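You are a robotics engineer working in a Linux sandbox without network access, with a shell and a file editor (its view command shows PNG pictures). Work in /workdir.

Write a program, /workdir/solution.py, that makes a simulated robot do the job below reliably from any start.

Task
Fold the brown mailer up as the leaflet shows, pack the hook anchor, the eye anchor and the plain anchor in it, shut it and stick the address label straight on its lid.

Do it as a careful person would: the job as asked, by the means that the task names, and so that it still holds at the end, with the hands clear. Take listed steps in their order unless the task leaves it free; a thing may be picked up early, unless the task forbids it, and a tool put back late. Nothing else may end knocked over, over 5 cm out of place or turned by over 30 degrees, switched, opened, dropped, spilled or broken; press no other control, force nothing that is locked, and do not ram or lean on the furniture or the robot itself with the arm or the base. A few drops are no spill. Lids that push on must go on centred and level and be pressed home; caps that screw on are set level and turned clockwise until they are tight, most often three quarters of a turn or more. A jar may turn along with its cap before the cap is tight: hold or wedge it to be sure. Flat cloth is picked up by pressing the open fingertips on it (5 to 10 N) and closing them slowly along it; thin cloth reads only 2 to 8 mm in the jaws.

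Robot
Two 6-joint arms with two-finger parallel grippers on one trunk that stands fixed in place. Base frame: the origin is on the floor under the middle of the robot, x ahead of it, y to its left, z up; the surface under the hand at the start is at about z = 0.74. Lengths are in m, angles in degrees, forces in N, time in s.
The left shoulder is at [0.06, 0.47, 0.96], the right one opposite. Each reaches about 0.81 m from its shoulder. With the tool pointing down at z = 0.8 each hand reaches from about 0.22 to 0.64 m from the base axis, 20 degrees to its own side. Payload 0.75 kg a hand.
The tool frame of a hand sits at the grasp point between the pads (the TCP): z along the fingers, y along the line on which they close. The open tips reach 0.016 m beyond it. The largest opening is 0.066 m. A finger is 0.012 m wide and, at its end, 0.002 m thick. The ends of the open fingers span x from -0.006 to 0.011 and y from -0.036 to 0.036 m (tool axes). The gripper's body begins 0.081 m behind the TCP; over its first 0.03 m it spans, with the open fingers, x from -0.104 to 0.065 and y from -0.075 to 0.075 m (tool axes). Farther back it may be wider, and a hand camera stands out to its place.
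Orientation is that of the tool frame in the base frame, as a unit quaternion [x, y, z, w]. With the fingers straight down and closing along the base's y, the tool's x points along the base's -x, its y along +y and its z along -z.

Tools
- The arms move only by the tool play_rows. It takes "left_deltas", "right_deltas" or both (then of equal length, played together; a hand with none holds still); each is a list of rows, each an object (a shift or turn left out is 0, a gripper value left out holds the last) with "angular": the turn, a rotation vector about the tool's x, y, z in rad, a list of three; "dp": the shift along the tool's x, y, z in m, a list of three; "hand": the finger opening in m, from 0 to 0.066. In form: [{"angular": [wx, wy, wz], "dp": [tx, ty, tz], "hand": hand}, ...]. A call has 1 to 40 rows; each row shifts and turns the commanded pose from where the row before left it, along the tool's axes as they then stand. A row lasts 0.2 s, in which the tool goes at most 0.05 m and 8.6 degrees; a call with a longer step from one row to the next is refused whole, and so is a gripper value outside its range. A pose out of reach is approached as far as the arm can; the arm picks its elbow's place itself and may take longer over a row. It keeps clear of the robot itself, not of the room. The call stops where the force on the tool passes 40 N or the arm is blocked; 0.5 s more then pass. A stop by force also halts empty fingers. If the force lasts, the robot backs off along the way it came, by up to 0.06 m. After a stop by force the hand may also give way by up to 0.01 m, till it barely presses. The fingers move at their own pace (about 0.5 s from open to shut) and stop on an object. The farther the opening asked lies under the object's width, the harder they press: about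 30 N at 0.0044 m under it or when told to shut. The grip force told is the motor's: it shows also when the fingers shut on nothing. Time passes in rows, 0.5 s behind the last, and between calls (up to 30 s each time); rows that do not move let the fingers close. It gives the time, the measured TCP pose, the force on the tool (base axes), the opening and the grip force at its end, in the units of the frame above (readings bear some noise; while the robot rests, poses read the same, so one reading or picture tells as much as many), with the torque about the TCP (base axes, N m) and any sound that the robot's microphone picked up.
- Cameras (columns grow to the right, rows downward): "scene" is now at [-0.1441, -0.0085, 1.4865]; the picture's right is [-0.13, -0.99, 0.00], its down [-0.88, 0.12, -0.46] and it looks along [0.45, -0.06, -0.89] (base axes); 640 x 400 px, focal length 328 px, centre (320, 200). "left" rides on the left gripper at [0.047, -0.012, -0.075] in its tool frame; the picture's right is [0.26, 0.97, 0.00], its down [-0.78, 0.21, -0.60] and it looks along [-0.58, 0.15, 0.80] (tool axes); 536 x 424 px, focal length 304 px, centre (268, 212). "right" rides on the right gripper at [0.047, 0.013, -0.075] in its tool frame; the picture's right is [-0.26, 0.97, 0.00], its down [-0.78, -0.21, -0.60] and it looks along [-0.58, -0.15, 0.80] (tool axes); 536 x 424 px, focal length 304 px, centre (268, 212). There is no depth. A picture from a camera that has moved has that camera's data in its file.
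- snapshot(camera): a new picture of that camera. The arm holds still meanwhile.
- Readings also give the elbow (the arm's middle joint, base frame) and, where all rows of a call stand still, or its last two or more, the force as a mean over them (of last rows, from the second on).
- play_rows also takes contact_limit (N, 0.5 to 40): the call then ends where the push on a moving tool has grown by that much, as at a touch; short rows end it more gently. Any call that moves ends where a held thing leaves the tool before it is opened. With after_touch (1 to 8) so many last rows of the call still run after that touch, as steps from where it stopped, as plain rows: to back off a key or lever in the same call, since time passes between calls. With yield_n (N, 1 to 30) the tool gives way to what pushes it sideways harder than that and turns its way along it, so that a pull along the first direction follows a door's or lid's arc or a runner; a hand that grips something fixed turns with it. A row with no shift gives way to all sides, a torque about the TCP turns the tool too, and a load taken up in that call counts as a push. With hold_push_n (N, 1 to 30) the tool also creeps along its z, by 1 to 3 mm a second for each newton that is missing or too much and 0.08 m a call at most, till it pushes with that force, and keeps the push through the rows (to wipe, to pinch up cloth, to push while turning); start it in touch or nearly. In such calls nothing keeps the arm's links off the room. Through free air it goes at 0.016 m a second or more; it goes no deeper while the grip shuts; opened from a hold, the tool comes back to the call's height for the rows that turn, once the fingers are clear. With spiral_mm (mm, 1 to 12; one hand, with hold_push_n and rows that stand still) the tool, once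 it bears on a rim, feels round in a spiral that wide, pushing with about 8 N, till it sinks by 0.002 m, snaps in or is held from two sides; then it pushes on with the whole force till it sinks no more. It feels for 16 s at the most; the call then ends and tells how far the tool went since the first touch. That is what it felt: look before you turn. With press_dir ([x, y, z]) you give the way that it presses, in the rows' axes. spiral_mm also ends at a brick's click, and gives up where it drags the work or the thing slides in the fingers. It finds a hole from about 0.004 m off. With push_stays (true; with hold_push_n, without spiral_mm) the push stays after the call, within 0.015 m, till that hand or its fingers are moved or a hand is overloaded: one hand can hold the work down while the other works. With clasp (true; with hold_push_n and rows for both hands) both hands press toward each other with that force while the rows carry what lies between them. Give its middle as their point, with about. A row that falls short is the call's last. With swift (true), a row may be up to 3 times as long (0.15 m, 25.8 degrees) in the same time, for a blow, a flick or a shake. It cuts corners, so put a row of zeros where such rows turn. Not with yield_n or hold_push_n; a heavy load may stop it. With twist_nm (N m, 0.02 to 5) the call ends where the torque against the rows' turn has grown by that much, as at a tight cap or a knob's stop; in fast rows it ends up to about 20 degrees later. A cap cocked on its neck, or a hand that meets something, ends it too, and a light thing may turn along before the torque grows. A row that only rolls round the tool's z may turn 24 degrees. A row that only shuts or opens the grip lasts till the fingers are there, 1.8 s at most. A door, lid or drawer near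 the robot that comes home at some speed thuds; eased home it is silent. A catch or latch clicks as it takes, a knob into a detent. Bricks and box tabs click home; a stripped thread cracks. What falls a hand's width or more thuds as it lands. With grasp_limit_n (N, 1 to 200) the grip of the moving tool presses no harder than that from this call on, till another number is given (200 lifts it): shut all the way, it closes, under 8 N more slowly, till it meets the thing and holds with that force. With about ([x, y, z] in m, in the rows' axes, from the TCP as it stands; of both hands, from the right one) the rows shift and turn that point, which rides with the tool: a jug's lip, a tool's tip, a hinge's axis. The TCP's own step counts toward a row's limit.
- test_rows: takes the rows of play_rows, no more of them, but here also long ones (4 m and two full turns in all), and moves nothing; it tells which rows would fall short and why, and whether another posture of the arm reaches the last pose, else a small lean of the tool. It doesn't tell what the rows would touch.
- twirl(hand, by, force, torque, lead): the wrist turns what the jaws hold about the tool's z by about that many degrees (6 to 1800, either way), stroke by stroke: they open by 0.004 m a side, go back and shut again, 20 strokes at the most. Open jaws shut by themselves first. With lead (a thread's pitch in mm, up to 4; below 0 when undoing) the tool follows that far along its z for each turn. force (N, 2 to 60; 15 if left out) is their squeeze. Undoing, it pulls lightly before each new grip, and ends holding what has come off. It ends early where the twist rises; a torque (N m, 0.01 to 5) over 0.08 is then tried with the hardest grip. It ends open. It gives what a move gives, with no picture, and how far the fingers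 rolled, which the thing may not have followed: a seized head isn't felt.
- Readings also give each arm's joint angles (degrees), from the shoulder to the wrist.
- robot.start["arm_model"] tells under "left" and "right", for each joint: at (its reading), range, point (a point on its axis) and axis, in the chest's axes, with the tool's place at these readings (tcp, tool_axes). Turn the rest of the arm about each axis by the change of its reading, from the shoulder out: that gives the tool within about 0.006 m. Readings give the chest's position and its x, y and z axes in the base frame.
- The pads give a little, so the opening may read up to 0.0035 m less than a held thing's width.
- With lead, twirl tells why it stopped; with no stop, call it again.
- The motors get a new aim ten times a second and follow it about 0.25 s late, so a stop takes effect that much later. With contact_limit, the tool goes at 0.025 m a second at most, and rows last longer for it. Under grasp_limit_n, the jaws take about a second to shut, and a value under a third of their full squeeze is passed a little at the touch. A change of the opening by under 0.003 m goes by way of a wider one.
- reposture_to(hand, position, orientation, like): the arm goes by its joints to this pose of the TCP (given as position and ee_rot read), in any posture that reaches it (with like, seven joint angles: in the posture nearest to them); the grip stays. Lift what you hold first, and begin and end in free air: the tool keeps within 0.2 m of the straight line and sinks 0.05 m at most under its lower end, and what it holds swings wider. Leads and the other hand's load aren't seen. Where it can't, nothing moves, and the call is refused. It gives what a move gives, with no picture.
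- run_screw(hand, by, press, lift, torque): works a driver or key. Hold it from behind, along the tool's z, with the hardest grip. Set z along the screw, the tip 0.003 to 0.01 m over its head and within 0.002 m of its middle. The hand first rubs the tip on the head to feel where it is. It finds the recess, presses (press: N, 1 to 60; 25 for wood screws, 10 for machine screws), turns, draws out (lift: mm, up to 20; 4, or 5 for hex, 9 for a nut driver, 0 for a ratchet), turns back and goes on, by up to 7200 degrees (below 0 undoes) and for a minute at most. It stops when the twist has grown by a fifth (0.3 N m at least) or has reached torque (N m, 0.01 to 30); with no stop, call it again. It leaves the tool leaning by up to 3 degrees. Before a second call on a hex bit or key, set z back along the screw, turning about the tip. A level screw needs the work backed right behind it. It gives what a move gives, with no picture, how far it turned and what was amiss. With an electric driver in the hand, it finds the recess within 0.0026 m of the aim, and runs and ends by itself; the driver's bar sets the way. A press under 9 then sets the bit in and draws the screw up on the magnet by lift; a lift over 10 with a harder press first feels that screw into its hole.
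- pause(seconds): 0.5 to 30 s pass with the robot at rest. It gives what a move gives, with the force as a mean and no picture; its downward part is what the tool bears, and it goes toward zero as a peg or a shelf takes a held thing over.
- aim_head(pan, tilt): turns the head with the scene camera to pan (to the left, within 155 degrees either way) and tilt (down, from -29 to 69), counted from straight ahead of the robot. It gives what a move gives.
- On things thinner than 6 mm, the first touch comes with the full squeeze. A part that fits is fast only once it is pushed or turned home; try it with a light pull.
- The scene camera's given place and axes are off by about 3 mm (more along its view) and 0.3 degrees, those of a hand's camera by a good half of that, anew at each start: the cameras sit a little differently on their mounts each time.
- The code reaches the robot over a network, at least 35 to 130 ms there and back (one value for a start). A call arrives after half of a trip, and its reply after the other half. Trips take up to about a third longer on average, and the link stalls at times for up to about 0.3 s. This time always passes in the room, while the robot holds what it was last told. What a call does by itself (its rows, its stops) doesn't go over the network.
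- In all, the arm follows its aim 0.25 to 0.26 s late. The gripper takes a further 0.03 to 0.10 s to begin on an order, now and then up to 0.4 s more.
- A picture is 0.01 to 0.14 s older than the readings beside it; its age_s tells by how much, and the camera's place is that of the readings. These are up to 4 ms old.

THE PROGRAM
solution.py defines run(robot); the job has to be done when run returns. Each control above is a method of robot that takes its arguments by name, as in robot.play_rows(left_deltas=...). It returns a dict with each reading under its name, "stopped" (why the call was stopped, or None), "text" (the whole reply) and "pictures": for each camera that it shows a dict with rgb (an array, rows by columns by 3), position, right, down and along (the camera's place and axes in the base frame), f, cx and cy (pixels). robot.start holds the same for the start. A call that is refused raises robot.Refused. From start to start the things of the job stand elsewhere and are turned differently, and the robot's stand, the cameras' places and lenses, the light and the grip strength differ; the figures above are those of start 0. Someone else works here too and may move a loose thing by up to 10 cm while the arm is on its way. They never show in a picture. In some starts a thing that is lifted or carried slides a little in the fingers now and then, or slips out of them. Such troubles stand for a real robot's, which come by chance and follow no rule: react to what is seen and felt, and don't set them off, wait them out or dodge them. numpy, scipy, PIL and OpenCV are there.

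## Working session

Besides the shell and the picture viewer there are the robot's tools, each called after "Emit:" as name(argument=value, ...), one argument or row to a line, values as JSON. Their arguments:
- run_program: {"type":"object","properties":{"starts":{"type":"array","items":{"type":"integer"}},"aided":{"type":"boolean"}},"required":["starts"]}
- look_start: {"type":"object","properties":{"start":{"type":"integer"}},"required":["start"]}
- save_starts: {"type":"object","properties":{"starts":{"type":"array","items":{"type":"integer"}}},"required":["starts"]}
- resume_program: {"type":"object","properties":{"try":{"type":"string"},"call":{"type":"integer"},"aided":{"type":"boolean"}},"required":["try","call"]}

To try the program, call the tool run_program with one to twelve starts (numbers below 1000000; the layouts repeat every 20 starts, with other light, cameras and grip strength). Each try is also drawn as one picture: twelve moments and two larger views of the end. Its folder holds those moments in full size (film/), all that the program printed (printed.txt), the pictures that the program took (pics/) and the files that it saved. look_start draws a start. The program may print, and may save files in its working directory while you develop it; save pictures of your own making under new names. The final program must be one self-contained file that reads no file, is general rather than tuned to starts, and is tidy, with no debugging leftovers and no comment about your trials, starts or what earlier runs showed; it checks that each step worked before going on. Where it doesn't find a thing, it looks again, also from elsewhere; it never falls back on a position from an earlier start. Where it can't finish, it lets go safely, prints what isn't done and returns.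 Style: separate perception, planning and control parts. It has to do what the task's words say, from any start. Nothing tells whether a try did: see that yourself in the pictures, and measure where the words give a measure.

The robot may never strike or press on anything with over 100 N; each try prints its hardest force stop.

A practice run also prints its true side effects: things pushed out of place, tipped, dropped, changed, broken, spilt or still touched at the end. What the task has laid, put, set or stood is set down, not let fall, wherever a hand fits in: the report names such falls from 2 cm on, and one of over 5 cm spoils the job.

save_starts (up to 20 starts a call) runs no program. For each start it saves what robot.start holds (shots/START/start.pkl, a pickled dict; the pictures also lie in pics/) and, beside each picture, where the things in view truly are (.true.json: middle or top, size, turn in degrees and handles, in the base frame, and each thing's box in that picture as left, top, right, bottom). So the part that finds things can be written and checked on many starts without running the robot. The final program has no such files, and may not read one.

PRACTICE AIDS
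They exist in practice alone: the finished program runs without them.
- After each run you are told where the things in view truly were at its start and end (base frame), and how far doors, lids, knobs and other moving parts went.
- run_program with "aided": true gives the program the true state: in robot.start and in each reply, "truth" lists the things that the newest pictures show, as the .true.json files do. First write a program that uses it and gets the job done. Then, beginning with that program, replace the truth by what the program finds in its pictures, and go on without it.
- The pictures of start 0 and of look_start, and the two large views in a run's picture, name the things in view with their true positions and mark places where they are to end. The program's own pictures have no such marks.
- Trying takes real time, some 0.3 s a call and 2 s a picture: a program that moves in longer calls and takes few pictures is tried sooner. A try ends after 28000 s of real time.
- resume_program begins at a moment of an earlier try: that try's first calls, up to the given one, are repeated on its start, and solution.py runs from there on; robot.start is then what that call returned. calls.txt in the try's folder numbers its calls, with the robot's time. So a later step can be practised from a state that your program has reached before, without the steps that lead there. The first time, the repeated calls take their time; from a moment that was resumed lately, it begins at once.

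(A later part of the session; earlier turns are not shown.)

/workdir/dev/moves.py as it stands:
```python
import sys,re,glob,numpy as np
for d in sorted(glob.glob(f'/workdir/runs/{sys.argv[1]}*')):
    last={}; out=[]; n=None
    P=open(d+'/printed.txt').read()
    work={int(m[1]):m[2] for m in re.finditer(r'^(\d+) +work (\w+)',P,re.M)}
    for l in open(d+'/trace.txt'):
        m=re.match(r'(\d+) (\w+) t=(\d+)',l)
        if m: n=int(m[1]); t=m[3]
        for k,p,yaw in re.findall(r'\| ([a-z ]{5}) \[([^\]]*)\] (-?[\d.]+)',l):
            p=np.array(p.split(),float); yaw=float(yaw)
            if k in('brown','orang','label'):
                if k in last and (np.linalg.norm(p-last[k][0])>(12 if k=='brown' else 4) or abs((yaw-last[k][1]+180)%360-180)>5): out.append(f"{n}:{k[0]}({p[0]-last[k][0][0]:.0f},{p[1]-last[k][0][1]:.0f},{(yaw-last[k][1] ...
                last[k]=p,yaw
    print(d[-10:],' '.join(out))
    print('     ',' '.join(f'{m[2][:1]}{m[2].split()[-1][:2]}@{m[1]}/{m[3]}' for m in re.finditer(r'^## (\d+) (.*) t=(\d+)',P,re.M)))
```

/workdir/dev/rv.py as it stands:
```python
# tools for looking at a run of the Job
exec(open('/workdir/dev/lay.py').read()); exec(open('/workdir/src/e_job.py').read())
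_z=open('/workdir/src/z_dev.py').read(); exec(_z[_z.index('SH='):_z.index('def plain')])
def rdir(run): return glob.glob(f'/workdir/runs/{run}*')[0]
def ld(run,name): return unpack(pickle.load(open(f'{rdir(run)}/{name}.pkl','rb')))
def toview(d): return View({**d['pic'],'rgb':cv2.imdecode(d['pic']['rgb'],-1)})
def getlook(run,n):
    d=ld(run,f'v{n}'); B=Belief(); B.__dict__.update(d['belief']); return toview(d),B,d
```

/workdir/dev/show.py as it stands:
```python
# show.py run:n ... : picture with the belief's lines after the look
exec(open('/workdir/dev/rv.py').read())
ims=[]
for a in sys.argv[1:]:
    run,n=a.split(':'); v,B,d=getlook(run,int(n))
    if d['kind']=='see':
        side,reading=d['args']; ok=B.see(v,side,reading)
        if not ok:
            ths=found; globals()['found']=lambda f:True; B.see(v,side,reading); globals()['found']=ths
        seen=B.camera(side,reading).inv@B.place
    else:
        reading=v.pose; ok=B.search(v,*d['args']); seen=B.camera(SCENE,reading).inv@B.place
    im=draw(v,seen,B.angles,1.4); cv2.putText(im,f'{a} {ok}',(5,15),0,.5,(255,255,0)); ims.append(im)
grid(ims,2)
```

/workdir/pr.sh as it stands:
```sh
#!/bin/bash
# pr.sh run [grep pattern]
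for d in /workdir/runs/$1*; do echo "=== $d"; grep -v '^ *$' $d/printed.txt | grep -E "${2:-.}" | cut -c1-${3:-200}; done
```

```bash
cd /workdir; ./pr.sh 064 'variant|shut_lid|inside|FALSE|Trying|!!|~~' 170 | grep -v 'click' | cut -c1-170
```

```text
=== /workdir/runs/064_start101
variant A
  !! 174  ['left hand out of reach, approached as far as the arm can: row 1 (row 1: the arm is stretched; short by 0.0 m and 5.0 degrees)']
   inside True True [33. -9. 13.] -82
   inside True True [-6. -1. 13.] -91
   inside True True [ 8. 30. 12.] -91
361   hover shut_lid:2591 r(46,-150,223) e(-3.6,-0.4,-2.4) F(-9,-6,-2) w65.9 F=86 B=86 Lid=-1 T=62
364   work shut_lid:2591 r(-17,-4,99) e(-0.3,6.4,8.2) F(2,6,3) w51.9 F=86 Lid=47 T=112
  !! 365 stopped in row 1 (right hand): the held thing left the tool; the commanded pose is now the measured one []
366   hover shut_lid:2591 r(-18,-7,94) e(-1.3,3.1,2.5) F(0,5,6) w46.8 F=86 B=91 Lid=54 T=115
  !! 367 stopped in row 8 (right hand): the held thing left the tool; the commanded pose is now the measured one []
368   work shut_lid:2591 r(-51,-13,59) e(1.0,-3.0,-2.3) F(1,2,8) w59.9 F=86 Lid=91 T=88
=== /workdir/runs/064_start106
variant B
  !! 242 stopped in row 40 (left hand): the held thing left the tool; the commanded pose is now the measured one []
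   inside True True [ 35. -11.  13.] -81
   inside True True [-13.  -5.  13.] -88
   inside True True [ 6. 29. 12.] -90
369   hover shut_lid:2591 r(46,-150,224) e(-3.8,-0.3,-1.2) F(-9,-6,-3) w66.2 F=86 B=87 Lid=-1 T=62
372   work shut_lid:2591 r(-12,-7,95) e(1.7,3.1,5.2) F(4,6,2) w42.7 F=86 Lid=51 T=123
373   hover shut_lid:2591 r(-15,-8,92) e(-1.1,1.7,2.0) F(-0,4,6) w43.5 F=86 B=91 Lid=54 T=120
  !! 374 stopped in row 8 (right hand): the held thing left the tool; the commanded pose is now the measured one []
375   work shut_lid:2591 r(-51,-14,58) e(0.8,-3.6,-2.7) F(1,1,7) w60.3 F=86 Lid=91 T=88
=== /workdir/runs/064_start110
variant A
  !! 201  ["left hand out of reach, approached as far as the arm can: row 1 (row 1: the arm can't take that pose from this posture; short by 0.0 m and 5.0 degrees"]
   inside False True [35. -6. 13.] -82
   FALSE NEGATIVE
   inside True True [-9. -9. 14.] -91
   inside True True [ 4. 27. 12.] -89
385   hover shut_lid:2591 r(47,-151,224) e(-3.0,-1.4,-0.9) F(-10,-6,-3) w66.2 F=87 B=87 Lid=-1 T=61
387   near shut_lid:2591 r(70,-16,201) e(-3.1,0.4,-3.0) F(-15,-14,-4) w49.0
388   work shut_lid:2591 r(-17,-5,96) e(0.2,4.9,5.4) F(4,5,-0) w52.1 F=87 Lid=49 T=113
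  !! 389 stopped in row 1 (right hand): the held thing left the tool; the commanded pose is now the measured one []
390   hover shut_lid:2591 r(-18,-8,93) e(-1.2,1.7,2.3) F(1,3,5) w47.4 F=87 B=91 Lid=53 T=116
  !! 391 stopped in row 8 (right hand): the held thing left the tool; the commanded pose is now the measured one []
392   work shut_lid:2591 r(-47,-13,59) e(4.3,-3.3,-1.8) F(0,1,6) w60.2 F=87 Lid=91 T=88
  ~~ 408 left off [-3.9 12.7  2.1] [-0.9 -1.4  1.4]
=== /workdir/runs/064_start111
variant C
  !! 55  ['right hand out of reach, approached as far as the arm can: row 1 (row 1: the arm is stretched; short by 0.0 m and 3.0 degrees)']
  !! 63  ['right hand out of reach, approached as far as the arm can: row 1 (row 1: the arm is stretched; short by 0.0 m and 5.0 degrees)']
  !! 108  ["right hand out of reach, approached as far as the arm can: row 1 (row 1: the arm can't take that pose from this posture; short by 0.0 m and 4.0 degree"]
   inside False True [36. -7. 13.] -83
   FALSE NEGATIVE
   inside True True [-10.  -9.  14.] -91
   inside True True [ 5. 26. 12.] -90
344   hover shut_lid:2591 r(49,-152,223) e(-0.9,-1.5,-1.8) F(-9,-7,-4) w65.7 F=86 B=86 Lid=-1 T=61
346   near shut_lid:2591 r(71,-15,202) e(-3.5,1.6,-2.2) F(-15,-14,-4) w49.0
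347   work shut_lid:2591 r(-13,-4,97) e(-1.7,6.0,7.8) F(-1,-1,2) w39.2 F=86 Lid=54 T=116
348   hover shut_lid:2591 r(-8,-9,89) e(3.4,0.8,-0.4) F(-1,3,5) w41.9 F=86 B=91 Lid=60 T=111
349   work shut_lid:2591 r(-46,-16,57) e(5.2,-6.2,-3.7) F(-2,-3,7) w60.4 F=86 Lid=91 T=88
=== /workdir/runs/064_start112
variant D
   inside True True [ 33. -10.  13.] -79
   inside True True [-13.  -8.  14.] -90
   inside True True [ 6. 30. 12.] -90
329   hover shut_lid:2591 r(47,-151,223) e(-3.2,-0.8,-2.2) F(-8,-6,-3) w65.1 F=86 B=86 Lid=-1 T=61
332   work shut_lid:2591 r(-19,-13,108) e(5.9,-2.8,5.6) F(7,8,1) w65.8 F=86 Lid=36 T=62
333   hover shut_lid:2591 r(-20,-12,106) e(5.5,-2.2,3.5) F(-4,-10,6) w65.9 F=86 B=91 Lid=37 T=62
334   work shut_lid:2591 r(-42,-6,85) e(10.0,4.3,23.8) F(-3,-6,30) w60.3 F=86 Lid=18 T=101 box(-62,4,-0) tilt3
  !! 336 stopped in row 9 (right hand): the held thing left the tool; the commanded pose is now the measured one []
Trying to shut the lid: the mailer does not look as expected.
346   hover shut_lid:2591 r(0,-174,139) e(0.1,0.6,-1.1) F(-6,-4,0) w65.7 F=86 B=91 Lid=14 T=60
348   hover shut_lid:2591 r(49,-152,224) e(-0.8,-1.8,-1.0) F(-8,-5,-3) w65.7 F=86 B=91 Lid=14 T=60
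  ~~ 351 right off [ -9.8 -13.9 -17.5] [ 1.8 -2.3  0.9]
  !! 352 stopped in row 3 (right hand): the held thing left the tool; the commanded pose is now the measured one []
352   work shut_lid:2591 r(-30,-10,77) e(0.0,0.0,0.0) F(1,1,-2) w51.1 F=86 Lid=70 T=100
Trying to shut the lid: a hand was stopped on its way.
360   hover shut_lid:2591 r(-0,-175,139) e(-0.4,-0.5,-0.8) F(-7,-3,0) w66.1 F=86 B=91 Lid=36 T=66
Trying to shut the lid: the mailer does not look as expected.
=== /workdir/runs/064_start114
variant E
   inside False True [37.  0. 13.] -84
   FALSE NEGATIVE
   inside True True [-10.  -9.  13.] -91
   inside True True [ 5. 28. 12.] -90
366   hover shut_lid:2591 r(48,-149,224) e(-2.3,1.0,-1.3) F(-10,-6,-3) w66.3 F=86 B=85 Lid=-1 T=61
369   work shut_lid:2591 r(-17,-9,96) e(-0.2,0.9,4.8) F(5,5,3) w48.3 F=86 Lid=49 T=116
370   hover shut_lid:2591 r(-14,-8,99) e(3.4,1.8,7.6) F(-9,-9,10) w54.3 F=86 B=91 Lid=41 T=116
371   work shut_lid:2591 r(-46,-14,59) e(5.2,-4.1,-2.6) F(1,0,14) w59.8 F=85 Lid=91 T=88
            ~~~~~~~~~~~^^^^^^^^^^^^^^
    ~~~~^^
                                ~~~~^^
                       ~~~~~~~~~~^^^^^^^^^^^^^^^^^^^^^^^^
                                       ~~~~~^^^^^^^
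           ~~~~~~~~~^^^^^^^^^^^^^^^^^^^^^^^^^^^^^^^^^^^^^^^^^^^^^^^^^^^^^^^^^^^^^^^^^^^^^^^^^^^^^^^
           ~~~~~~~~~~~~~~~^^^^^^^^^^^^^^^^^^^^^^^^^^^^^^^^^^^^^^^
=== /workdir/runs/064_start115
variant B
  !! 52  ['right hand out of reach, approached as far as the arm can: row 1 (row 1: the arm is stretched; short by 0.0 m and 4.0 degrees)']
  !! 60  ['right hand out of reach, approached as far as the arm can: row 1 (row 1: the arm is stretched; short by 0.0 m and 5.0 degrees)']
  !! 104  ["right hand out of reach, approached as far as the arm can: row 1 (row 1: the arm can't take that pose from this posture; short by 0.0 m and 3.0 degree"]
  !! refused reposture_to it found no way there; nothing moved
   inside True True [ 34. -11.  13.] -80
   inside True True [-9. -4. 14.] -91
   inside True True [ 5. 22. 12.] -90
368   hover shut_lid:2591 r(47,-152,222) e(-2.9,-1.6,-3.3) F(-8,-6,-1) w66.0 F=85~ B=85 Lid=-1 T=62
370   near shut_lid:2591 r(73,-17,202) e(-3.6,-0.9,-2.3) F(-13,-13,-3) w48.7
371   work shut_lid:2591 r(-12,-4,94) e(1.6,5.5,4.4) F(5,5,2) w47.2 F=85 Lid=53 T=113
  !! 372 stopped in row 1 (right hand): the held thing left the tool; the commanded pose is now the measured one []
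373   hover shut_lid:2591 r(-17,-9,90) e(-2.9,0.9,-0.2) F(-1,3,5) w47.9 F=85 B=91 Lid=60 T=103
  !! 374 stopped in row 8 (right hand): the held thing left the tool; the commanded pose is now the measured one []
375   work shut_lid:2591 r(-51,-15,58) e(1.0,-4.6,-3.3) F(1,2,8) w60.5 F=84 Lid=91 T=88
=== /workdir/runs/064_start117
variant A
   inside False True [ 36. -11.  13.] -85
   FALSE NEGATIVE
   inside True True [-11.  -8.  14.] -90
   inside True True [ 9. 27. 12.] -90
385   hover shut_lid:2591 r(46,-150,222) e(-3.7,0.3,-2.6) F(-9,-7,-3) w66.2 F=86~ B=85 Lid=-1 T=62
388   work shut_lid:2591 r(-19,-6,96) e(-1.9,3.8,4.8) F(5,10,1) w46.9 F=86 Lid=53 T=111
389   hover shut_lid:2591 r(-18,-9,90) e(-1.0,1.2,-0.6) F(-2,2,5) w49.2 F=86 B=91 Lid=57 T=109
390   work shut_lid:2591 r(-46,-15,60) e(6.0,-4.8,-1.3) F(-1,-1,6) w60.6 F=86 Lid=91 T=88
=== /workdir/runs/064_start120
variant D
Trying to raise the back wall: the mailer does not look as expected.
   inside True True [34. -8. 13.] -81
   inside True True [-16.  -2.  13.] -90
   inside True True [ 5. 25. 12.] -91
384   hover shut_lid:2591 r(46,-151,222) e(-4.3,-1.1,-2.9) F(-11,-6,-2) w65.7 F=86 B=86 Lid=-1 T=60
Trying to shut the lid: the mailer does not look as expected.
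Trying to shut the lid: the right arm cannot reach its work.
Trying to shut the lid: the right arm cannot reach its work.
=== /workdir/runs/064_start125
variant C
   inside False True [36. -7. 13.] -84
   FALSE NEGATIVE
   inside True True [-14. -10.  13.] -90
   inside True True [ 1. 28. 12.] -93
362   hover shut_lid:2591 r(47,-150,224) e(-3.0,0.4,-1.4) F(-6,-5,-2) w65.9 F=86 B=85 Lid=-1 T=61
365   work shut_lid:2591 r(-13,-2,95) e(-2.0,8.0,5.6) F(2,6,1) w47.3 F=86 Lid=54 T=110
366   hover shut_lid:2591 r(-8,-9,93) e(3.1,1.2,3.8) F(3,7,5) w36.9 F=86 B=91 Lid=59 T=116
367   work shut_lid:2591 r(-46,-15,59) e(5.7,-5.2,-2.5) F(1,0,10) w60.3 F=85 Lid=91 T=88
=== /workdir/runs/064_start136
variant A
   inside True True [23. 10. 13.] 91
   inside True True [-14.   7.  13.] 89
    ~~~~~~~~~~^^^^^
    ~~~~~~~~~~~~~~^^^^^^^^^^^
            ~~~~~~~~~~~^^^^^^^^^^^^^^
    ~~~~^^
                                ~~~~^^
    ~~~~~~~~~~~~~^^^^^^^^^^^^^^^^^^^
                          ~~~~~~~~~~~~~^^^^^^
                               ~~~~~^~~~~~~~
  !! 291  ['heard: thud']
=== /workdir/runs/064_start139
variant E
   inside False True [ 37. -11.  13.] -86
   FALSE NEGATIVE
   inside True True [-13.  -3.  14.] -89
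   inside True True [ 3. 26. 12.] -91
360   hover shut_lid:2591 r(46,-150,224) e(-3.7,0.3,-1.4) F(-10,-7,-2) w65.8 F=85~ B=85 Lid=-1 T=61
363   work shut_lid:2591 r(-15,-4,99) e(2.5,6.3,7.9) F(3,5,2) w47.4 F=85 Lid=48 T=116
364   hover shut_lid:2591 r(-18,-5,93) e(-0.6,5.4,2.4) F(-0,2,8) w47.2 F=85 B=91 Lid=53 T=116
365   work shut_lid:2591 r(-45,-15,60) e(6.3,-4.7,-0.9) F(1,1,10) w60.1 F=85 Lid=91 T=88
            ~~~~~~~~~~~^^^^^^^^^^^^^^
    ~~~~^^
                                ~~~~^^
                       ~~~~~~~~~~^^^^^^^^^^^^^^^^^^^^^^^^
                                       ~~~~~^^^^^^^
           ~~~~~~~~~^^^^^^^^^^^^^^^^^^^^^^^^^^^^^^^^^^^^^^^^^^^^^^^^^^^^^^^^^^^^^^^^^^^^^^^^^^^^^^^
           ~~~~~~~~~~~~~~~^^^^^^^^^^^^^^^^^^^^^^^^^^^^^^^^^^^^^^^
```

```bash
cd /workdir; sed -n '/pack the hook/,$p' runs/064_start136/printed.txt | grep -v '^\s*$' | cut -c1-180 | head -60; sed -n '/shut the lid/,$p' runs/064_start120/printed.txt | grep -v '^\s*$' | cut -c1-180 | head -12
```

```text
## 237 pack the hook anchor t=729
241 search ok 0.86/79 err(-3.3,5.3,1.0,0.1) at(394,-31,-1) 3s
243 find_anchor 0.25 [ 631. -283.  756.] err(12.4,0.9,1.0,5.5)
245 find_anchor 0.71 [ 635. -287.  760.] err(7.9,-2.9,5.2,0.9)
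247   near pack:2222 r(3,0,29) e(2.9,-2.7,0.8) F(-2,15,3) w36.2
248   work pack:2222 r(1,-1,15) e(0.6,-1.2,0.6) F(-1,16,5) w12.7
251 right ok 0.70/56 err(-2.5,6.7,1.0,0.5) at(394,-31,-1) Lt86/81
253   work pack:2228 r(29,-22,10) e(0.2,2.2,2.2) F(-7,-10,5) w12.7
256 right ok 0.75/118 err(-4.5,5.4,1.0,0.6) at(394,-31,-1) Lt86/81
257 find_anchor 0.42 [414. -50. 752.] err(3.4,2.7,-1.0,0.4)
   inside True True [23. 10. 13.] 91
## 258 pack the eye anchor t=781
260 search ok 0.86/79 err(-3.2,5.5,1.0,0.2) at(394,-31,-1) 2s
262 find_anchor 0.61 [ 570. -306.  756.] err(0.5,-2.4,1.0,5.5)
264 find_anchor 0.83 [ 567. -297.  758.] err(9.5,-1.0,3.2,0.2)
267   work pack:2222 r(-2,-1,12) e(-1.7,-1.0,0.1) F(1,-1,4) w13.0
270 right ok 0.90/51 err(-3.7,5.8,0.9,0.5) at(394,-31,-1) Lt86/81
272   work pack:2228 r(-13,-25,9) e(-0.7,-0.8,0.5) F(-4,-4,5) w13.0
275 right ok 0.77/113 err(-4.3,5.9,0.9,0.4) at(394,-31,-1) Lt86/81
276 find_anchor 0.85 [374. -53. 752.] err(3.2,4.5,-1.1,0.7)
   inside True True [-14.   7.  13.] 89
## 277 pack the plain anchor t=827
279 search ok 0.88/78 err(-3.8,5.7,0.9,0.1) at(394,-31,-1) 4s
281 find_anchor 0.63 [ 499. -320.  756.] err(-0.5,0.5,0.0,1.1)
283 find_anchor 0.88 [ 500. -311.  756.] err(8.5,-1.6,0.0,0.3)
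286   work pack:2222 r(3,1,8) e(2.8,1.4,-1.6) F(-0,5,5) w16.3
289 right NO 0.21/61 err(-90.5,-37.2,0.9,-50.9) at(420,68,50) Lt86/81
289 right NO 0.42/69 err(-90.5,-37.2,0.9,-50.9) at(420,68,50) Lt86/81
Traceback (most recent call last):
  File "solution.py", line 2226, in pack
    hands.look(put)
    ~~~~~~~~~~^^^^^
  File "solution.py", line 1908, in look
    self.eyes.look(plan.side)
    ~~~~~~~~~~~~~~^^^^^^^^^^^
  File "solution.py", line 1811, in look
    raise Failed('the mailer does not look as expected')
<run_path>.Failed: the mailer does not look as expected
During handling of the above exception, another exception occurred:
Traceback (most recent call last):
  File "solution.py", line 2633, in run
    try: ok=job.attempt(name,counted)
            ~~~~~~~~~~~^^^^^^^^^^^^^^
  File "solution.py", line 2007, in attempt
    step()
    ~~~~^^
  File "solution.py", line 2632, in counted
    def counted(): count[0]+=1; step()
                                ~~~~^^
  File "solution.py", line 2232, in pack
    self.put_back(pick, put, source)
    ~~~~~~~~~~~~~^^^^^^^^^^^^^^^^^^^
  File "solution.py", line 2271, in put_back
    self.hands.play(part, plan_put_back(pick))
                          ~~~~~~~~~~~~~^^^^^^
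  File "solution.py", line 1217, in plan_put_back
    return Plan(RIGHT, 1, [Way(grip + 80 * Z, R)], [Way(grip + 20 * Z)], [Way(grip, speed=4), Way()],
                               ~~~~~^~~~~~~~
TypeError: unsupported operand type(s) for +: 'NoneType' and 'float'
  !! 291  ['heard: thud']
## 381 shut the lid t=1042
383 search ok 0.56/66 err(62.9,-4.7,-0.7,-0.6) at(386,-21,-1) lw105/98 3s
384   hover shut_lid:2591 r(46,-151,222) e(-4.3,-1.1,-2.9) F(-11,-6,-2) w65.7 F=86 B=86 Lid=-1 T=60
385 right NO 0.28/95 err(62.9,-4.7,-0.7,-0.6) at(386,-21,-1) lw105/98
385 right NO 0.19/105 err(62.9,-4.7,-0.7,-0.6) at(386,-21,-1) lw105/98
Trying to shut the lid: the mailer does not look as expected.
390 search ok 0.62/63 err(170.9,-7.7,-0.7,-2.9) at(386,-21,-1) lw104/98 3s
Trying to shut the lid: the right arm cannot reach its work.
392 search ok 0.66/61 err(171.3,-6.4,-0.7,-1.4) at(386,-21,-1) lw104/98 3s
Trying to shut the lid: the right arm cannot reach its work.
END 393 step 14/18 t=1075 ['raise the back wall x2', 'shut the lid x3 FAILED']
```

```bash
cd /workdir; for d in runs/064*; do echo -n "${d: -3}: "; grep -E 'work pack:2222|find_anchor 0\.[5-9].*(76[0-9]|75[5-9])\.\]' $d/printed.txt | awk '/find_anchor/{a=$3" "$NF} /work/{print a, $5, $NF}' | tr '\n' '|'; echo; done; grep -A3 -E '^28[5-8] ' runs/064_start136/trace.txt | grep -v '^   l' | sed 's/F=8.*| plain/plain/' | cut -c1-200; ls runs/064_start136/pics | tail -8; cat mont.py
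```

```text
101: 0.72 err(0.1,-6.6,4.8,0.7) e(0.5,-0.9,-0.3) w12.9|0.81 err(3.0,-4.3,4.8,0.7) e(1.0,-0.2,-0.7) w13.1|0.81 err(1.9,-4.7,0.0,-0.1) e(3.9,2.8,0.1) w12.9|
106: 0.77 err(-3.4,-5.1,5.1,0.6) e(0.9,-1.8,-0.7) w12.6|0.84 err(0.9,-4.2,4.7,-0.1) e(-0.6,-1.0,0.6) w13.0|0.86 err(0.4,-5.9,0.0,0.8) e(3.3,2.4,1.1) w12.9|
110: 0.71 err(0.5,1.6,5.2,0.1) e(2.9,1.0,-1.4) w13.0|0.82 err(1.9,2.5,5.0,-1.4) e(1.6,-1.1,-1.3) w12.8|0.79 err(0.9,1.3,0.0,-0.3) e(0.5,-1.1,-0.8) w12.6|
111: 0.77 err(-2.5,-5.8,5.2,0.4) e(1.8,1.0,-1.7) w13.2|0.85 err(1.3,-5.8,4.8,-0.3) e(0.4,0.2,0.2) w13.2|0.86 err(-0.3,-5.3,0.0,-0.5) e(0.9,0.2,-1.2) w12.6|
112: 0.77 err(-3.2,-2.4,5.1,0.2) e(-0.6,1.4,0.7) w12.7|0.84 err(0.1,-1.6,4.7,-0.6) e(0.2,-1.1,-0.6) w12.8|0.85 err(1.0,-1.6,0.0,0.1) e(1.8,2.9,1.8) w12.8|
114: 0.78 err(-6.7,-1.8,5.3,0.9) e(-0.5,-0.3,-1.4) w21.4|0.78 err(-6.7,-1.8,5.3,0.9) e(-1.9,1.7,0.3) w21.4|0.78 err(-6.7,-1.8,5.3,0.9) e(1.0,0.9,0.5) w12.8|0.84 err(-1.1,-0.8,5.0,-0.1) e(-0.4,1.4,-0.4) w12.9|0.86 err(-2.0,-1.9,0.0,0.1) e(1.9,1.4,-1.0) w12.5|
115: 0.73 err(-4.8,-3.5,5.4,-0.5) e(1.1,-0.1,-0.2) w13.1|0.83 err(-0.8,-3.1,4.8,0.3) e(1.3,-0.2,-1.4) w13.3|0.82 err(-0.6,-5.5,0.0,0.5) e(-4.1,0.2,0.2) w12.8|
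117: 0.78 err(-4.1,-3.5,5.3,-0.1) e(-0.1,1.8,0.9) w12.9|0.85 err(-0.2,-2.6,4.9,0.5) e(0.2,-0.2,-0.4) w13.0|0.83 err(-0.6,-1.1,0.0,-0.7) e(0.7,-2.2,-1.2) w13.2|
120: 0.73 err(-0.2,3.0,5.0,-0.7) e(0.1,0.5,0.5) w12.8|0.80 err(3.9,3.3,4.9,-0.5) e(4.1,1.5,-0.3) w12.9|0.77 err(1.6,4.7,0.0,-0.5) e(-0.5,1.0,0.5) w12.5|
125: 0.63 err(-3.9,-0.9,4.4,1.0) e(-1.2,0.4,-0.9) w21.5|0.63 err(-3.9,-0.9,4.4,1.0) e(-3.7,-0.0,0.1) w21.5|0.63 err(-3.9,-0.9,4.4,1.0) e(-3.0,-0.4,0.7) w12.7|0.89 err(-3.8,0.2,4.2,-0.1) e(0.8,0.1,-0.8) w15.3|0.89 err(-0.4,-0.2,0.0,0.1) e(0.3,1.9,-0.2) w13.1|
136: 0.71 err(7.9,-2.9,5.2,0.9) e(0.6,-1.2,0.6) w12.7|0.83 err(9.5,-1.0,3.2,0.2) e(-1.7,-1.0,0.1) w13.0|0.88 err(8.5,-1.6,0.0,0.3) e(2.8,1.4,-1.6) w16.3|
139: 0.74 err(-0.2,-8.4,4.9,-1.3) e(1.3,-0.4,-1.5) w13.1|0.82 err(4.8,-6.7,4.6,-1.1) e(3.5,0.9,-0.8) w13.3|0.80 err(6.2,-6.2,0.0,-1.9) e(-0.0,1.5,1.0) w12.9|
285 play_rows t=850
   r [-2.2 -0.9 24.5] e[-2.2 -0.9  0.5] F[ 0.3 -2.4  3.2] w36.5 q[ 20.  38.  90.  -2.  53. -80.] c-q[-0.2 -0.3 -0.   0.3 -0.2  0. ] b[-0.1 -0.9 -0.6  0.1  0.  -0.1]
    plain [ 497. -306.  756.] 100.0 9 | addre [395. 322. 815.] -98.0  | label [438. 316. 777.] -98.0  | orang [ 560. -280.  748.] 100.0 
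286 play_rows t=858
   r [2.8 1.4 8.4] e[ 2.8  1.4 -1.6] F[-0.4  5.   5.1] w16.3 q[ 21.  40.  90.  -2.  51. -80.] c-q[ 0.2 -0.5 -0.   0.2 -0.2 -0.3] b[ 0.1 -0.9 -0.6  0.1  0.  -0.3]
    plain [ 494. -306.  756.] 98.0 10 | addre [395. 322. 815.] -98.0  | label [438. 316. 777.] -98.0  | orang [ 557. -282.  748.] 98.0 
287 play_rows t=859
   r [ 3.5  3.5 83.9] e[ 3.5  3.5 -6.1] F[ 0.6  1.5 -8.3] w16.3 q[ 21.  31.  88.  -2.  62. -80.] c-q[ 0.1 -2.  -1.6  0.   0.4 -0.2] b[ 0.1 -0.9 -0.6  0.1  0.  -0.3]
    plain [ 492. -306.  831.] 98.0 8 | addre [395. 322. 815.] -98.0  | label [438. 316. 777.] -98.0  | orang [ 555. -282.  823.] 98.0 
288 play_rows t=863
   r [  0.2 -37.9  41.3] e[-0.   1.1  4.3] F[ -9.5 -10.3   7.2] w13.0 q[ 56.  41.  81. -18.  52. -23.] c-q[-0.4 -0.  -0.8 -0.2 -0.9  0.3] b[ 0.1 -0.9 -0.6  0.1  0.  -0.3]
    plain [390. -60. 791.] 95.0 20 | addre [395. 322. 815.] -98.0  | orang [455. -43. 808.] 95.0 27
323_scene.json
323_scene.png
325_scene.json
325_scene.png
327_right.json
327_right.png
333_right.json
333_right.png
import sys
from PIL import Image
def mont(files,out,cols=2,scale=1.0,crop=None):
    ims=[Image.open(f).convert('RGB') for f in files]
    if crop: ims=[i.crop(crop) for i in ims]
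    ims=[i.resize((int(i.width*scale),int(i.height*scale)),Image.LANCZOS) for i in ims]
    w=max(i.width for i in ims);h=max(i.height for i in ims)
    rows=(len(ims)+cols-1)//cols
    M=Image.new('RGB',(w*cols,h*rows))
    for k,i in enumerate(ims): M.paste(i,((k%cols)*w,(k//cols)*h))
    M.save(out)
if __name__=='__main__':
    mont(sys.argv[4:],sys.argv[1],int(sys.argv[2]),float(sys.argv[3]))
```

```bash
cd /workdir; OMP_NUM_THREADS=1 python3 dev/show.py 064_start120:383 064_start120:390; grep -E 'search' runs/064_start120/printed.txt | tail -8 | cut -c1-120; grep -B8 -A6 'Trying to raise the back' runs/064_start120/printed.txt | cut -c1-170
```

```text
307 search ok 0.84/76 err(3.8,-2.2,-0.8,-0.4) at(381,-22,1) 3s
330 search ok 0.82/76 err(4.4,-1.7,-0.8,-0.5) at(381,-22,1) 4s
353 search ok 0.84/76 err(2.7,-1.8,-0.8,-0.7) at(381,-22,1) 4s
364 search ok 0.86/69 err(2.3,-1.9,-0.6,-0.3) at(384,-22,0) 3s
373 search ok 0.84/66 err(1.8,-1.6,-0.6,-0.6) at(385,-22,0) 3s
383 search ok 0.56/66 err(62.9,-4.7,-0.7,-0.6) at(386,-21,-1) lw105/98 3s
390 search ok 0.62/63 err(170.9,-7.7,-0.7,-2.9) at(386,-21,-1) lw104/98 3s
392 search ok 0.66/61 err(171.3,-6.4,-0.7,-1.4) at(386,-21,-1) lw104/98 3s
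79   work raise_wall:2099 l(6,22,5) e(1.4,2.2,-0.4) F(-2,1,15) w0.2
81 right ok 0.73/114 err(3.4,-0.2,-1.1,-0.1) at(327,20,3)
83   work raise_wall:2102 r(76,-111,23) e(2.4,0.9,-0.6) F(-7,-2,1) w3.8 B=7 rbe=44
84   near raise_wall:2104 r(67,-118,20) e(0.4,-1.4,-3.9) F(9,6,-8) w2.3
88   work raise_wall:2107 l(-21,207,4) e(-1.1,2.7,-0.8) F(-1,1,14) w0.1 B=46~ rbe=20
89   work raise_wall:2108 r(44,-123,20) e(5.5,-9.0,-0.8) F(8,-3,2) w5.5 B=46~ rbe=-23
93 right NO 0.53/17 err(9.4,-0.5,-1.1,-0.1) at(321,20,3) B85? rbe0/-3?
93 right NO 0.53/17 err(9.4,-0.5,-1.1,-0.1) at(321,20,3) B85? rbe0/-3?
Trying to raise the back wall: the mailer does not look as expected.
103 search ok 0.72/57 err(3.0,-0.4,-1.1,-0.2) at(321,20,3) B85? lbe-1/-9 rbe0? 3s
105 right ok 0.68/169 err(2.6,-0.9,-1.1,0.0) at(321,20,3) B85/85 rbe-4/-3
## 105 fold the ears in on the right t=268
107 search ok 0.81/116 err(2.9,-1.1,-1.1,-0.4) at(321,20,3) lbe-2/-9 3s
110 left ok 0.74/86 err(2.6,-1.4,-1.0,-0.2) at(321,20,3) lbe-2/-9
111 right ok 0.74/70 err(2.5,-1.6,-0.9,-0.2) at(321,20,3) lbe-2/-9
```

View /workdir/v/a.png

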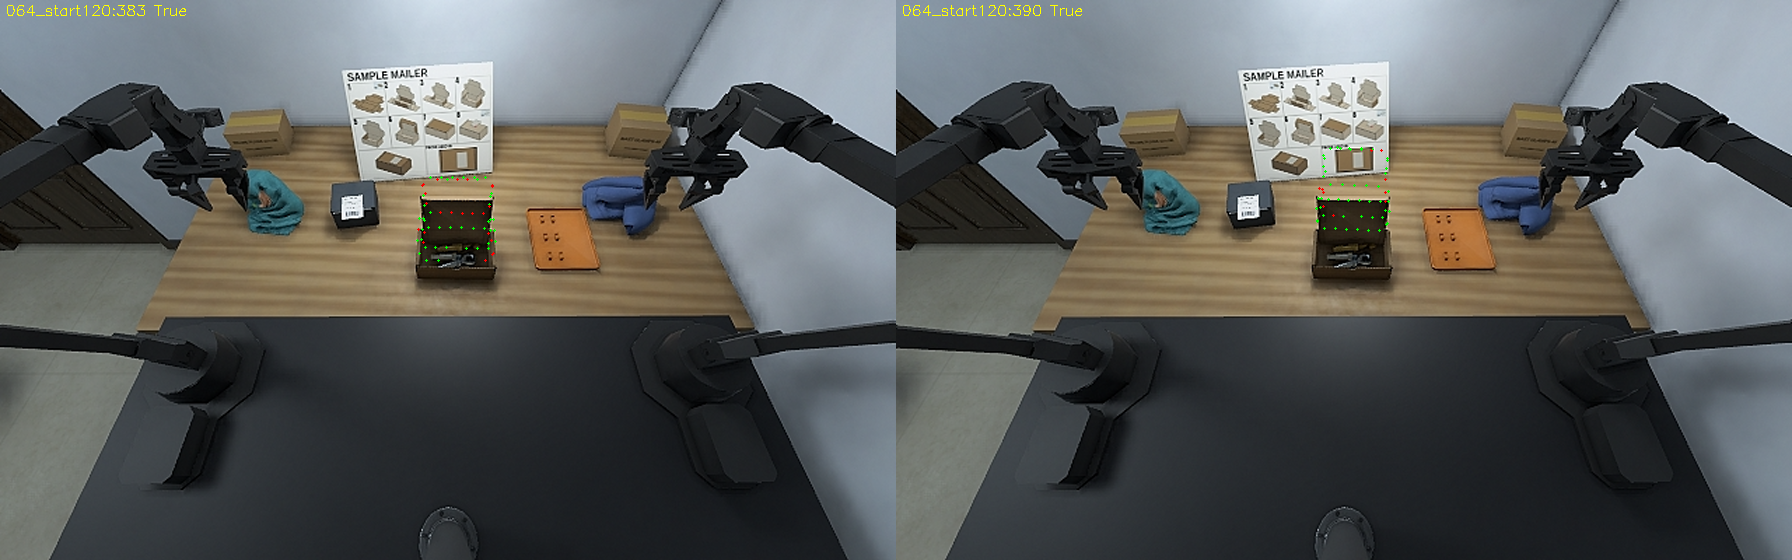

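```bash
cd /workdir; for d in runs/064*; do echo -n "${d: -3}: "; grep -B1 '   inside' $d/printed.txt | grep find_anchor | awk '{print $1,$3,$NF}' | tr '\n' '|'; echo; done; python3 dev/moves.py 064 | grep start | cut -c1-200; sed -n '/stick the label/,$p' runs/064_start110/printed.txt | grep -v '^\s*$' | cut -c1-150
```

```text
101: 281 0.37 err(-1.6,-5.5,-2.2,0.3)|302 0.87 err(0.7,-4.7,-2.2,1.0)|325 0.84 err(0.6,-4.7,-1.3,0.7)|
106: 287 0.37 err(-4.3,-6.4,-1.3,0.4)|310 0.85 err(-4.4,-4.5,-1.4,0.5)|333 0.85 err(-1.5,-5.6,-0.4,-0.5)|
110: 303 0.34 err(-0.1,0.6,-1.7,-0.8)|326 0.88 err(-2.4,0.4,-2.7,0.5)|349 0.86 err(0.1,0.8,-0.7,0.7)|
111: 268 0.34 err(-2.5,-5.1,-0.7,1.1)|289 0.87 err(-4.5,-5.8,-1.8,0.6)|310 0.85 err(-3.4,-5.9,0.3,1.0)|
112: 247 0.36 err(-4.6,-2.0,-0.4,-0.1)|270 0.88 err(-5.0,-2.7,-1.4,0.9)|293 0.86 err(-2.9,-2.6,0.6,0.4)|
114: 282 0.34 err(-3.6,-4.0,-0.5,0.0)|305 0.87 err(-3.1,-2.4,-0.6,0.8)|328 0.86 err(-3.7,-4.4,0.3,0.4)|
115: 278 0.36 err(-6.3,-4.9,-2.0,-0.3)|309 0.88 err(-5.5,-5.9,-3.1,1.0)|332 0.86 err(-4.0,-4.9,-1.1,-0.1)|
117: 305 0.34 err(-4.5,-4.1,-0.6,1.1)|326 0.87 err(-4.8,-4.7,-1.7,1.3)|349 0.87 err(-2.4,-4.2,0.2,1.4)|
120: 302 0.47 err(0.5,2.0,-2.8,0.3)|325 0.87 err(-1.6,3.5,-2.8,0.3)|348 0.76 err(-2.3,2.3,-1.8,0.6)|
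125: 272 0.34 err(-0.6,-1.4,-1.4,0.4)|293 0.85 err(-2.1,-1.6,-1.6,1.1)|316 0.84 err(-2.4,-2.0,-0.7,1.0)|
136: 257 0.42 err(3.4,2.7,-1.0,0.4)|276 0.85 err(3.2,4.5,-1.1,0.7)|
139: 278 0.33 err(2.4,-2.1,-2.5,0.2)|299 0.87 err(-0.5,-2.5,-3.7,-0.6)|322 0.86 err(1.4,-0.9,-1.8,-0.9)|
4_start101 19:b(84,62,3) 84:b(2,43,1) 128:b(-13,-10,-3) 164:b(27,-152,-15) 205:b(4,28,15) 241:b(43,58,-6) 314:o(4,1,-1)
4_start106 19:b(0,-35,-3) 59:b(-7,-8,7) 102:b(4,35,0) 182:b(13,-155,-18) 222:b(-21,-2,5) 255:b(61,77,4)
4_start110 19:b(-128,15,11) 27:b(-23,18,28) 35:b(-8,-1,53) 36:b(0,2,8) 44:b(46,-27,42) 77:b(-20,-5,10) 122:b(7,45,5) 191:b(24,-152,-13) 263:b(38,83,-1)
4_start111 44:b(8,-11,-9) 96:b(11,20,7) 166:b(22,-146,-16) 206:b(-34,2,4) 236:b(60,67,2)
4_start112 19:b(34,-4,-1) 84:b(29,38,5) 154:b(-7,-152,-16) 217:b(23,68,9) 282:o(4,1,0) 334:b(-61,5,-1) 336:b(-13,1,0)
4_start114 19:b(36,65,-20) 91:b(1,18,3) 135:b(-2,-26,-2) 171:b(35,-130,-15) 218:b(-18,2,6) 248:b(43,82,3)
4_start115 19:b(12,56,-1) 93:b(72,-35,-16) 170:b(-30,-91,-3) 210:b(-23,23,15) 248:b(44,56,-5)
4_start117 19:b(41,77,2) 27:b(3,13,-2) 60:b(-18,-8,3) 117:b(17,35,0) 168:b(0,-17,2) 204:b(26,-143,-25) 244:b(-22,-11,13) 275:b(55,80,-1)
4_start120 19:b(-8,-12,30) 60:b(-11,-6,1) 113:b(46,31,6) 157:b(-29,1,-2) 193:b(1,-154,-19) 240:b(12,0,10) 270:b(35,85,4) 338:o(-4,-1,0)
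4_start125 19:b(39,78,-4) 52:b(-2,-4,7) 95:b(61,-17,-14) 168:b(-23,-86,-6) 208:b(-20,-10,4) 238:b(41,80,5) 285:o(4,-2,1)
4_start136 19:b(-13,3,7) 52:b(-7,-8,-6) 95:b(39,-10,-3) 164:b(13,-115,-13) 227:b(23,62,8) 287:o(-2,0,0) 288:b(25,99,51) 288:o(-100,239,-3) 290:o(-10,-43,-11)
4_start139 19:b(78,99,9) 52:b(-8,-12,3) 95:b(18,32,2) 175:b(11,-147,-30) 215:b(5,11,17) 246:b(40,70,-1)
## 395 stick the label on t=1130
399 search ok 0.67/47 err(-2.1,-2.5,-0.1,-1.4) at(394,-21,-1) rw90/98 3s
402 find_label 0.00 [430. 283. 815.] err(2.7,-2.1,0.0,-0.5)
403   near stick_label:2599 l(-37,1,0) e(4.6,1.0,0.0) F(-4,0,5) w30.1
404   work stick_label:2599 l(-24,-0,7) e(5.1,-0.4,6.9) F(-13,1,12) w0.2
407 right ok 0.59/48
  ~~ 408 left off [-3.9 12.7  2.1] [-0.9 -1.4  1.4]
410 find_label 0.00 [406. -43. 837.] err(5.1,0.3,-4.1,0.3)
413   work stick_label:2599 l(-34,-25,72) e(-0.3,-1.6,4.6) F(-1,8,4) w0.1
416   work stick_label:2599 r(6,-23,63) e(3.5,-2.5,3.7) F(-4,-1,14) w0.1
420 right ok 0.65/47
421 find_label 0.00 [387. -48. 800.] err(3.3,-2.1,1.3,0.7)
   on lid (array([ -5., -25.,   0.]), np.float64(1.5)) true [-10. -25.  59.] -0.0 {'name': 'address label', 'centre': [0.384, -0.046, 0.799], 'size': 
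## 421 smooth the label t=1185
425 search ok 0.68/47 3s
425 find_feeder 0.00 None 
427 right ok 0.61/49
428 find_label 0.00 [388. -50. 800.] err(4.1,-3.5,1.3,0.6)
   on lid (array([ -5., -26.,   0.]), np.float64(1.5)) true [-10. -25.  59.] -0.0 {'name': 'address label', 'centre': [0.384, -0.046, 0.799], 'size': 
435   work smooth_label:2412 r(-42,-27,63) e(-2.2,0.5,-3.1) F(-0,-1,-6) w37.9
## 436 have the label straight t=1248
438 search ok 0.68/47 3s
438 find_feeder 0.00 None 
440 right ok 0.66/48
441 find_label 0.00 [387. -50. 800.] err(2.9,-3.6,1.3,0.9)
   on lid (array([ -5., -25.,   0.]), np.float64(1.5)) true [-10. -25.  59.] -0.0 {'name': 'address label', 'centre': [0.384, -0.046, 0.799], 'size': 
END 442 step 18/18 t=1266 []
```

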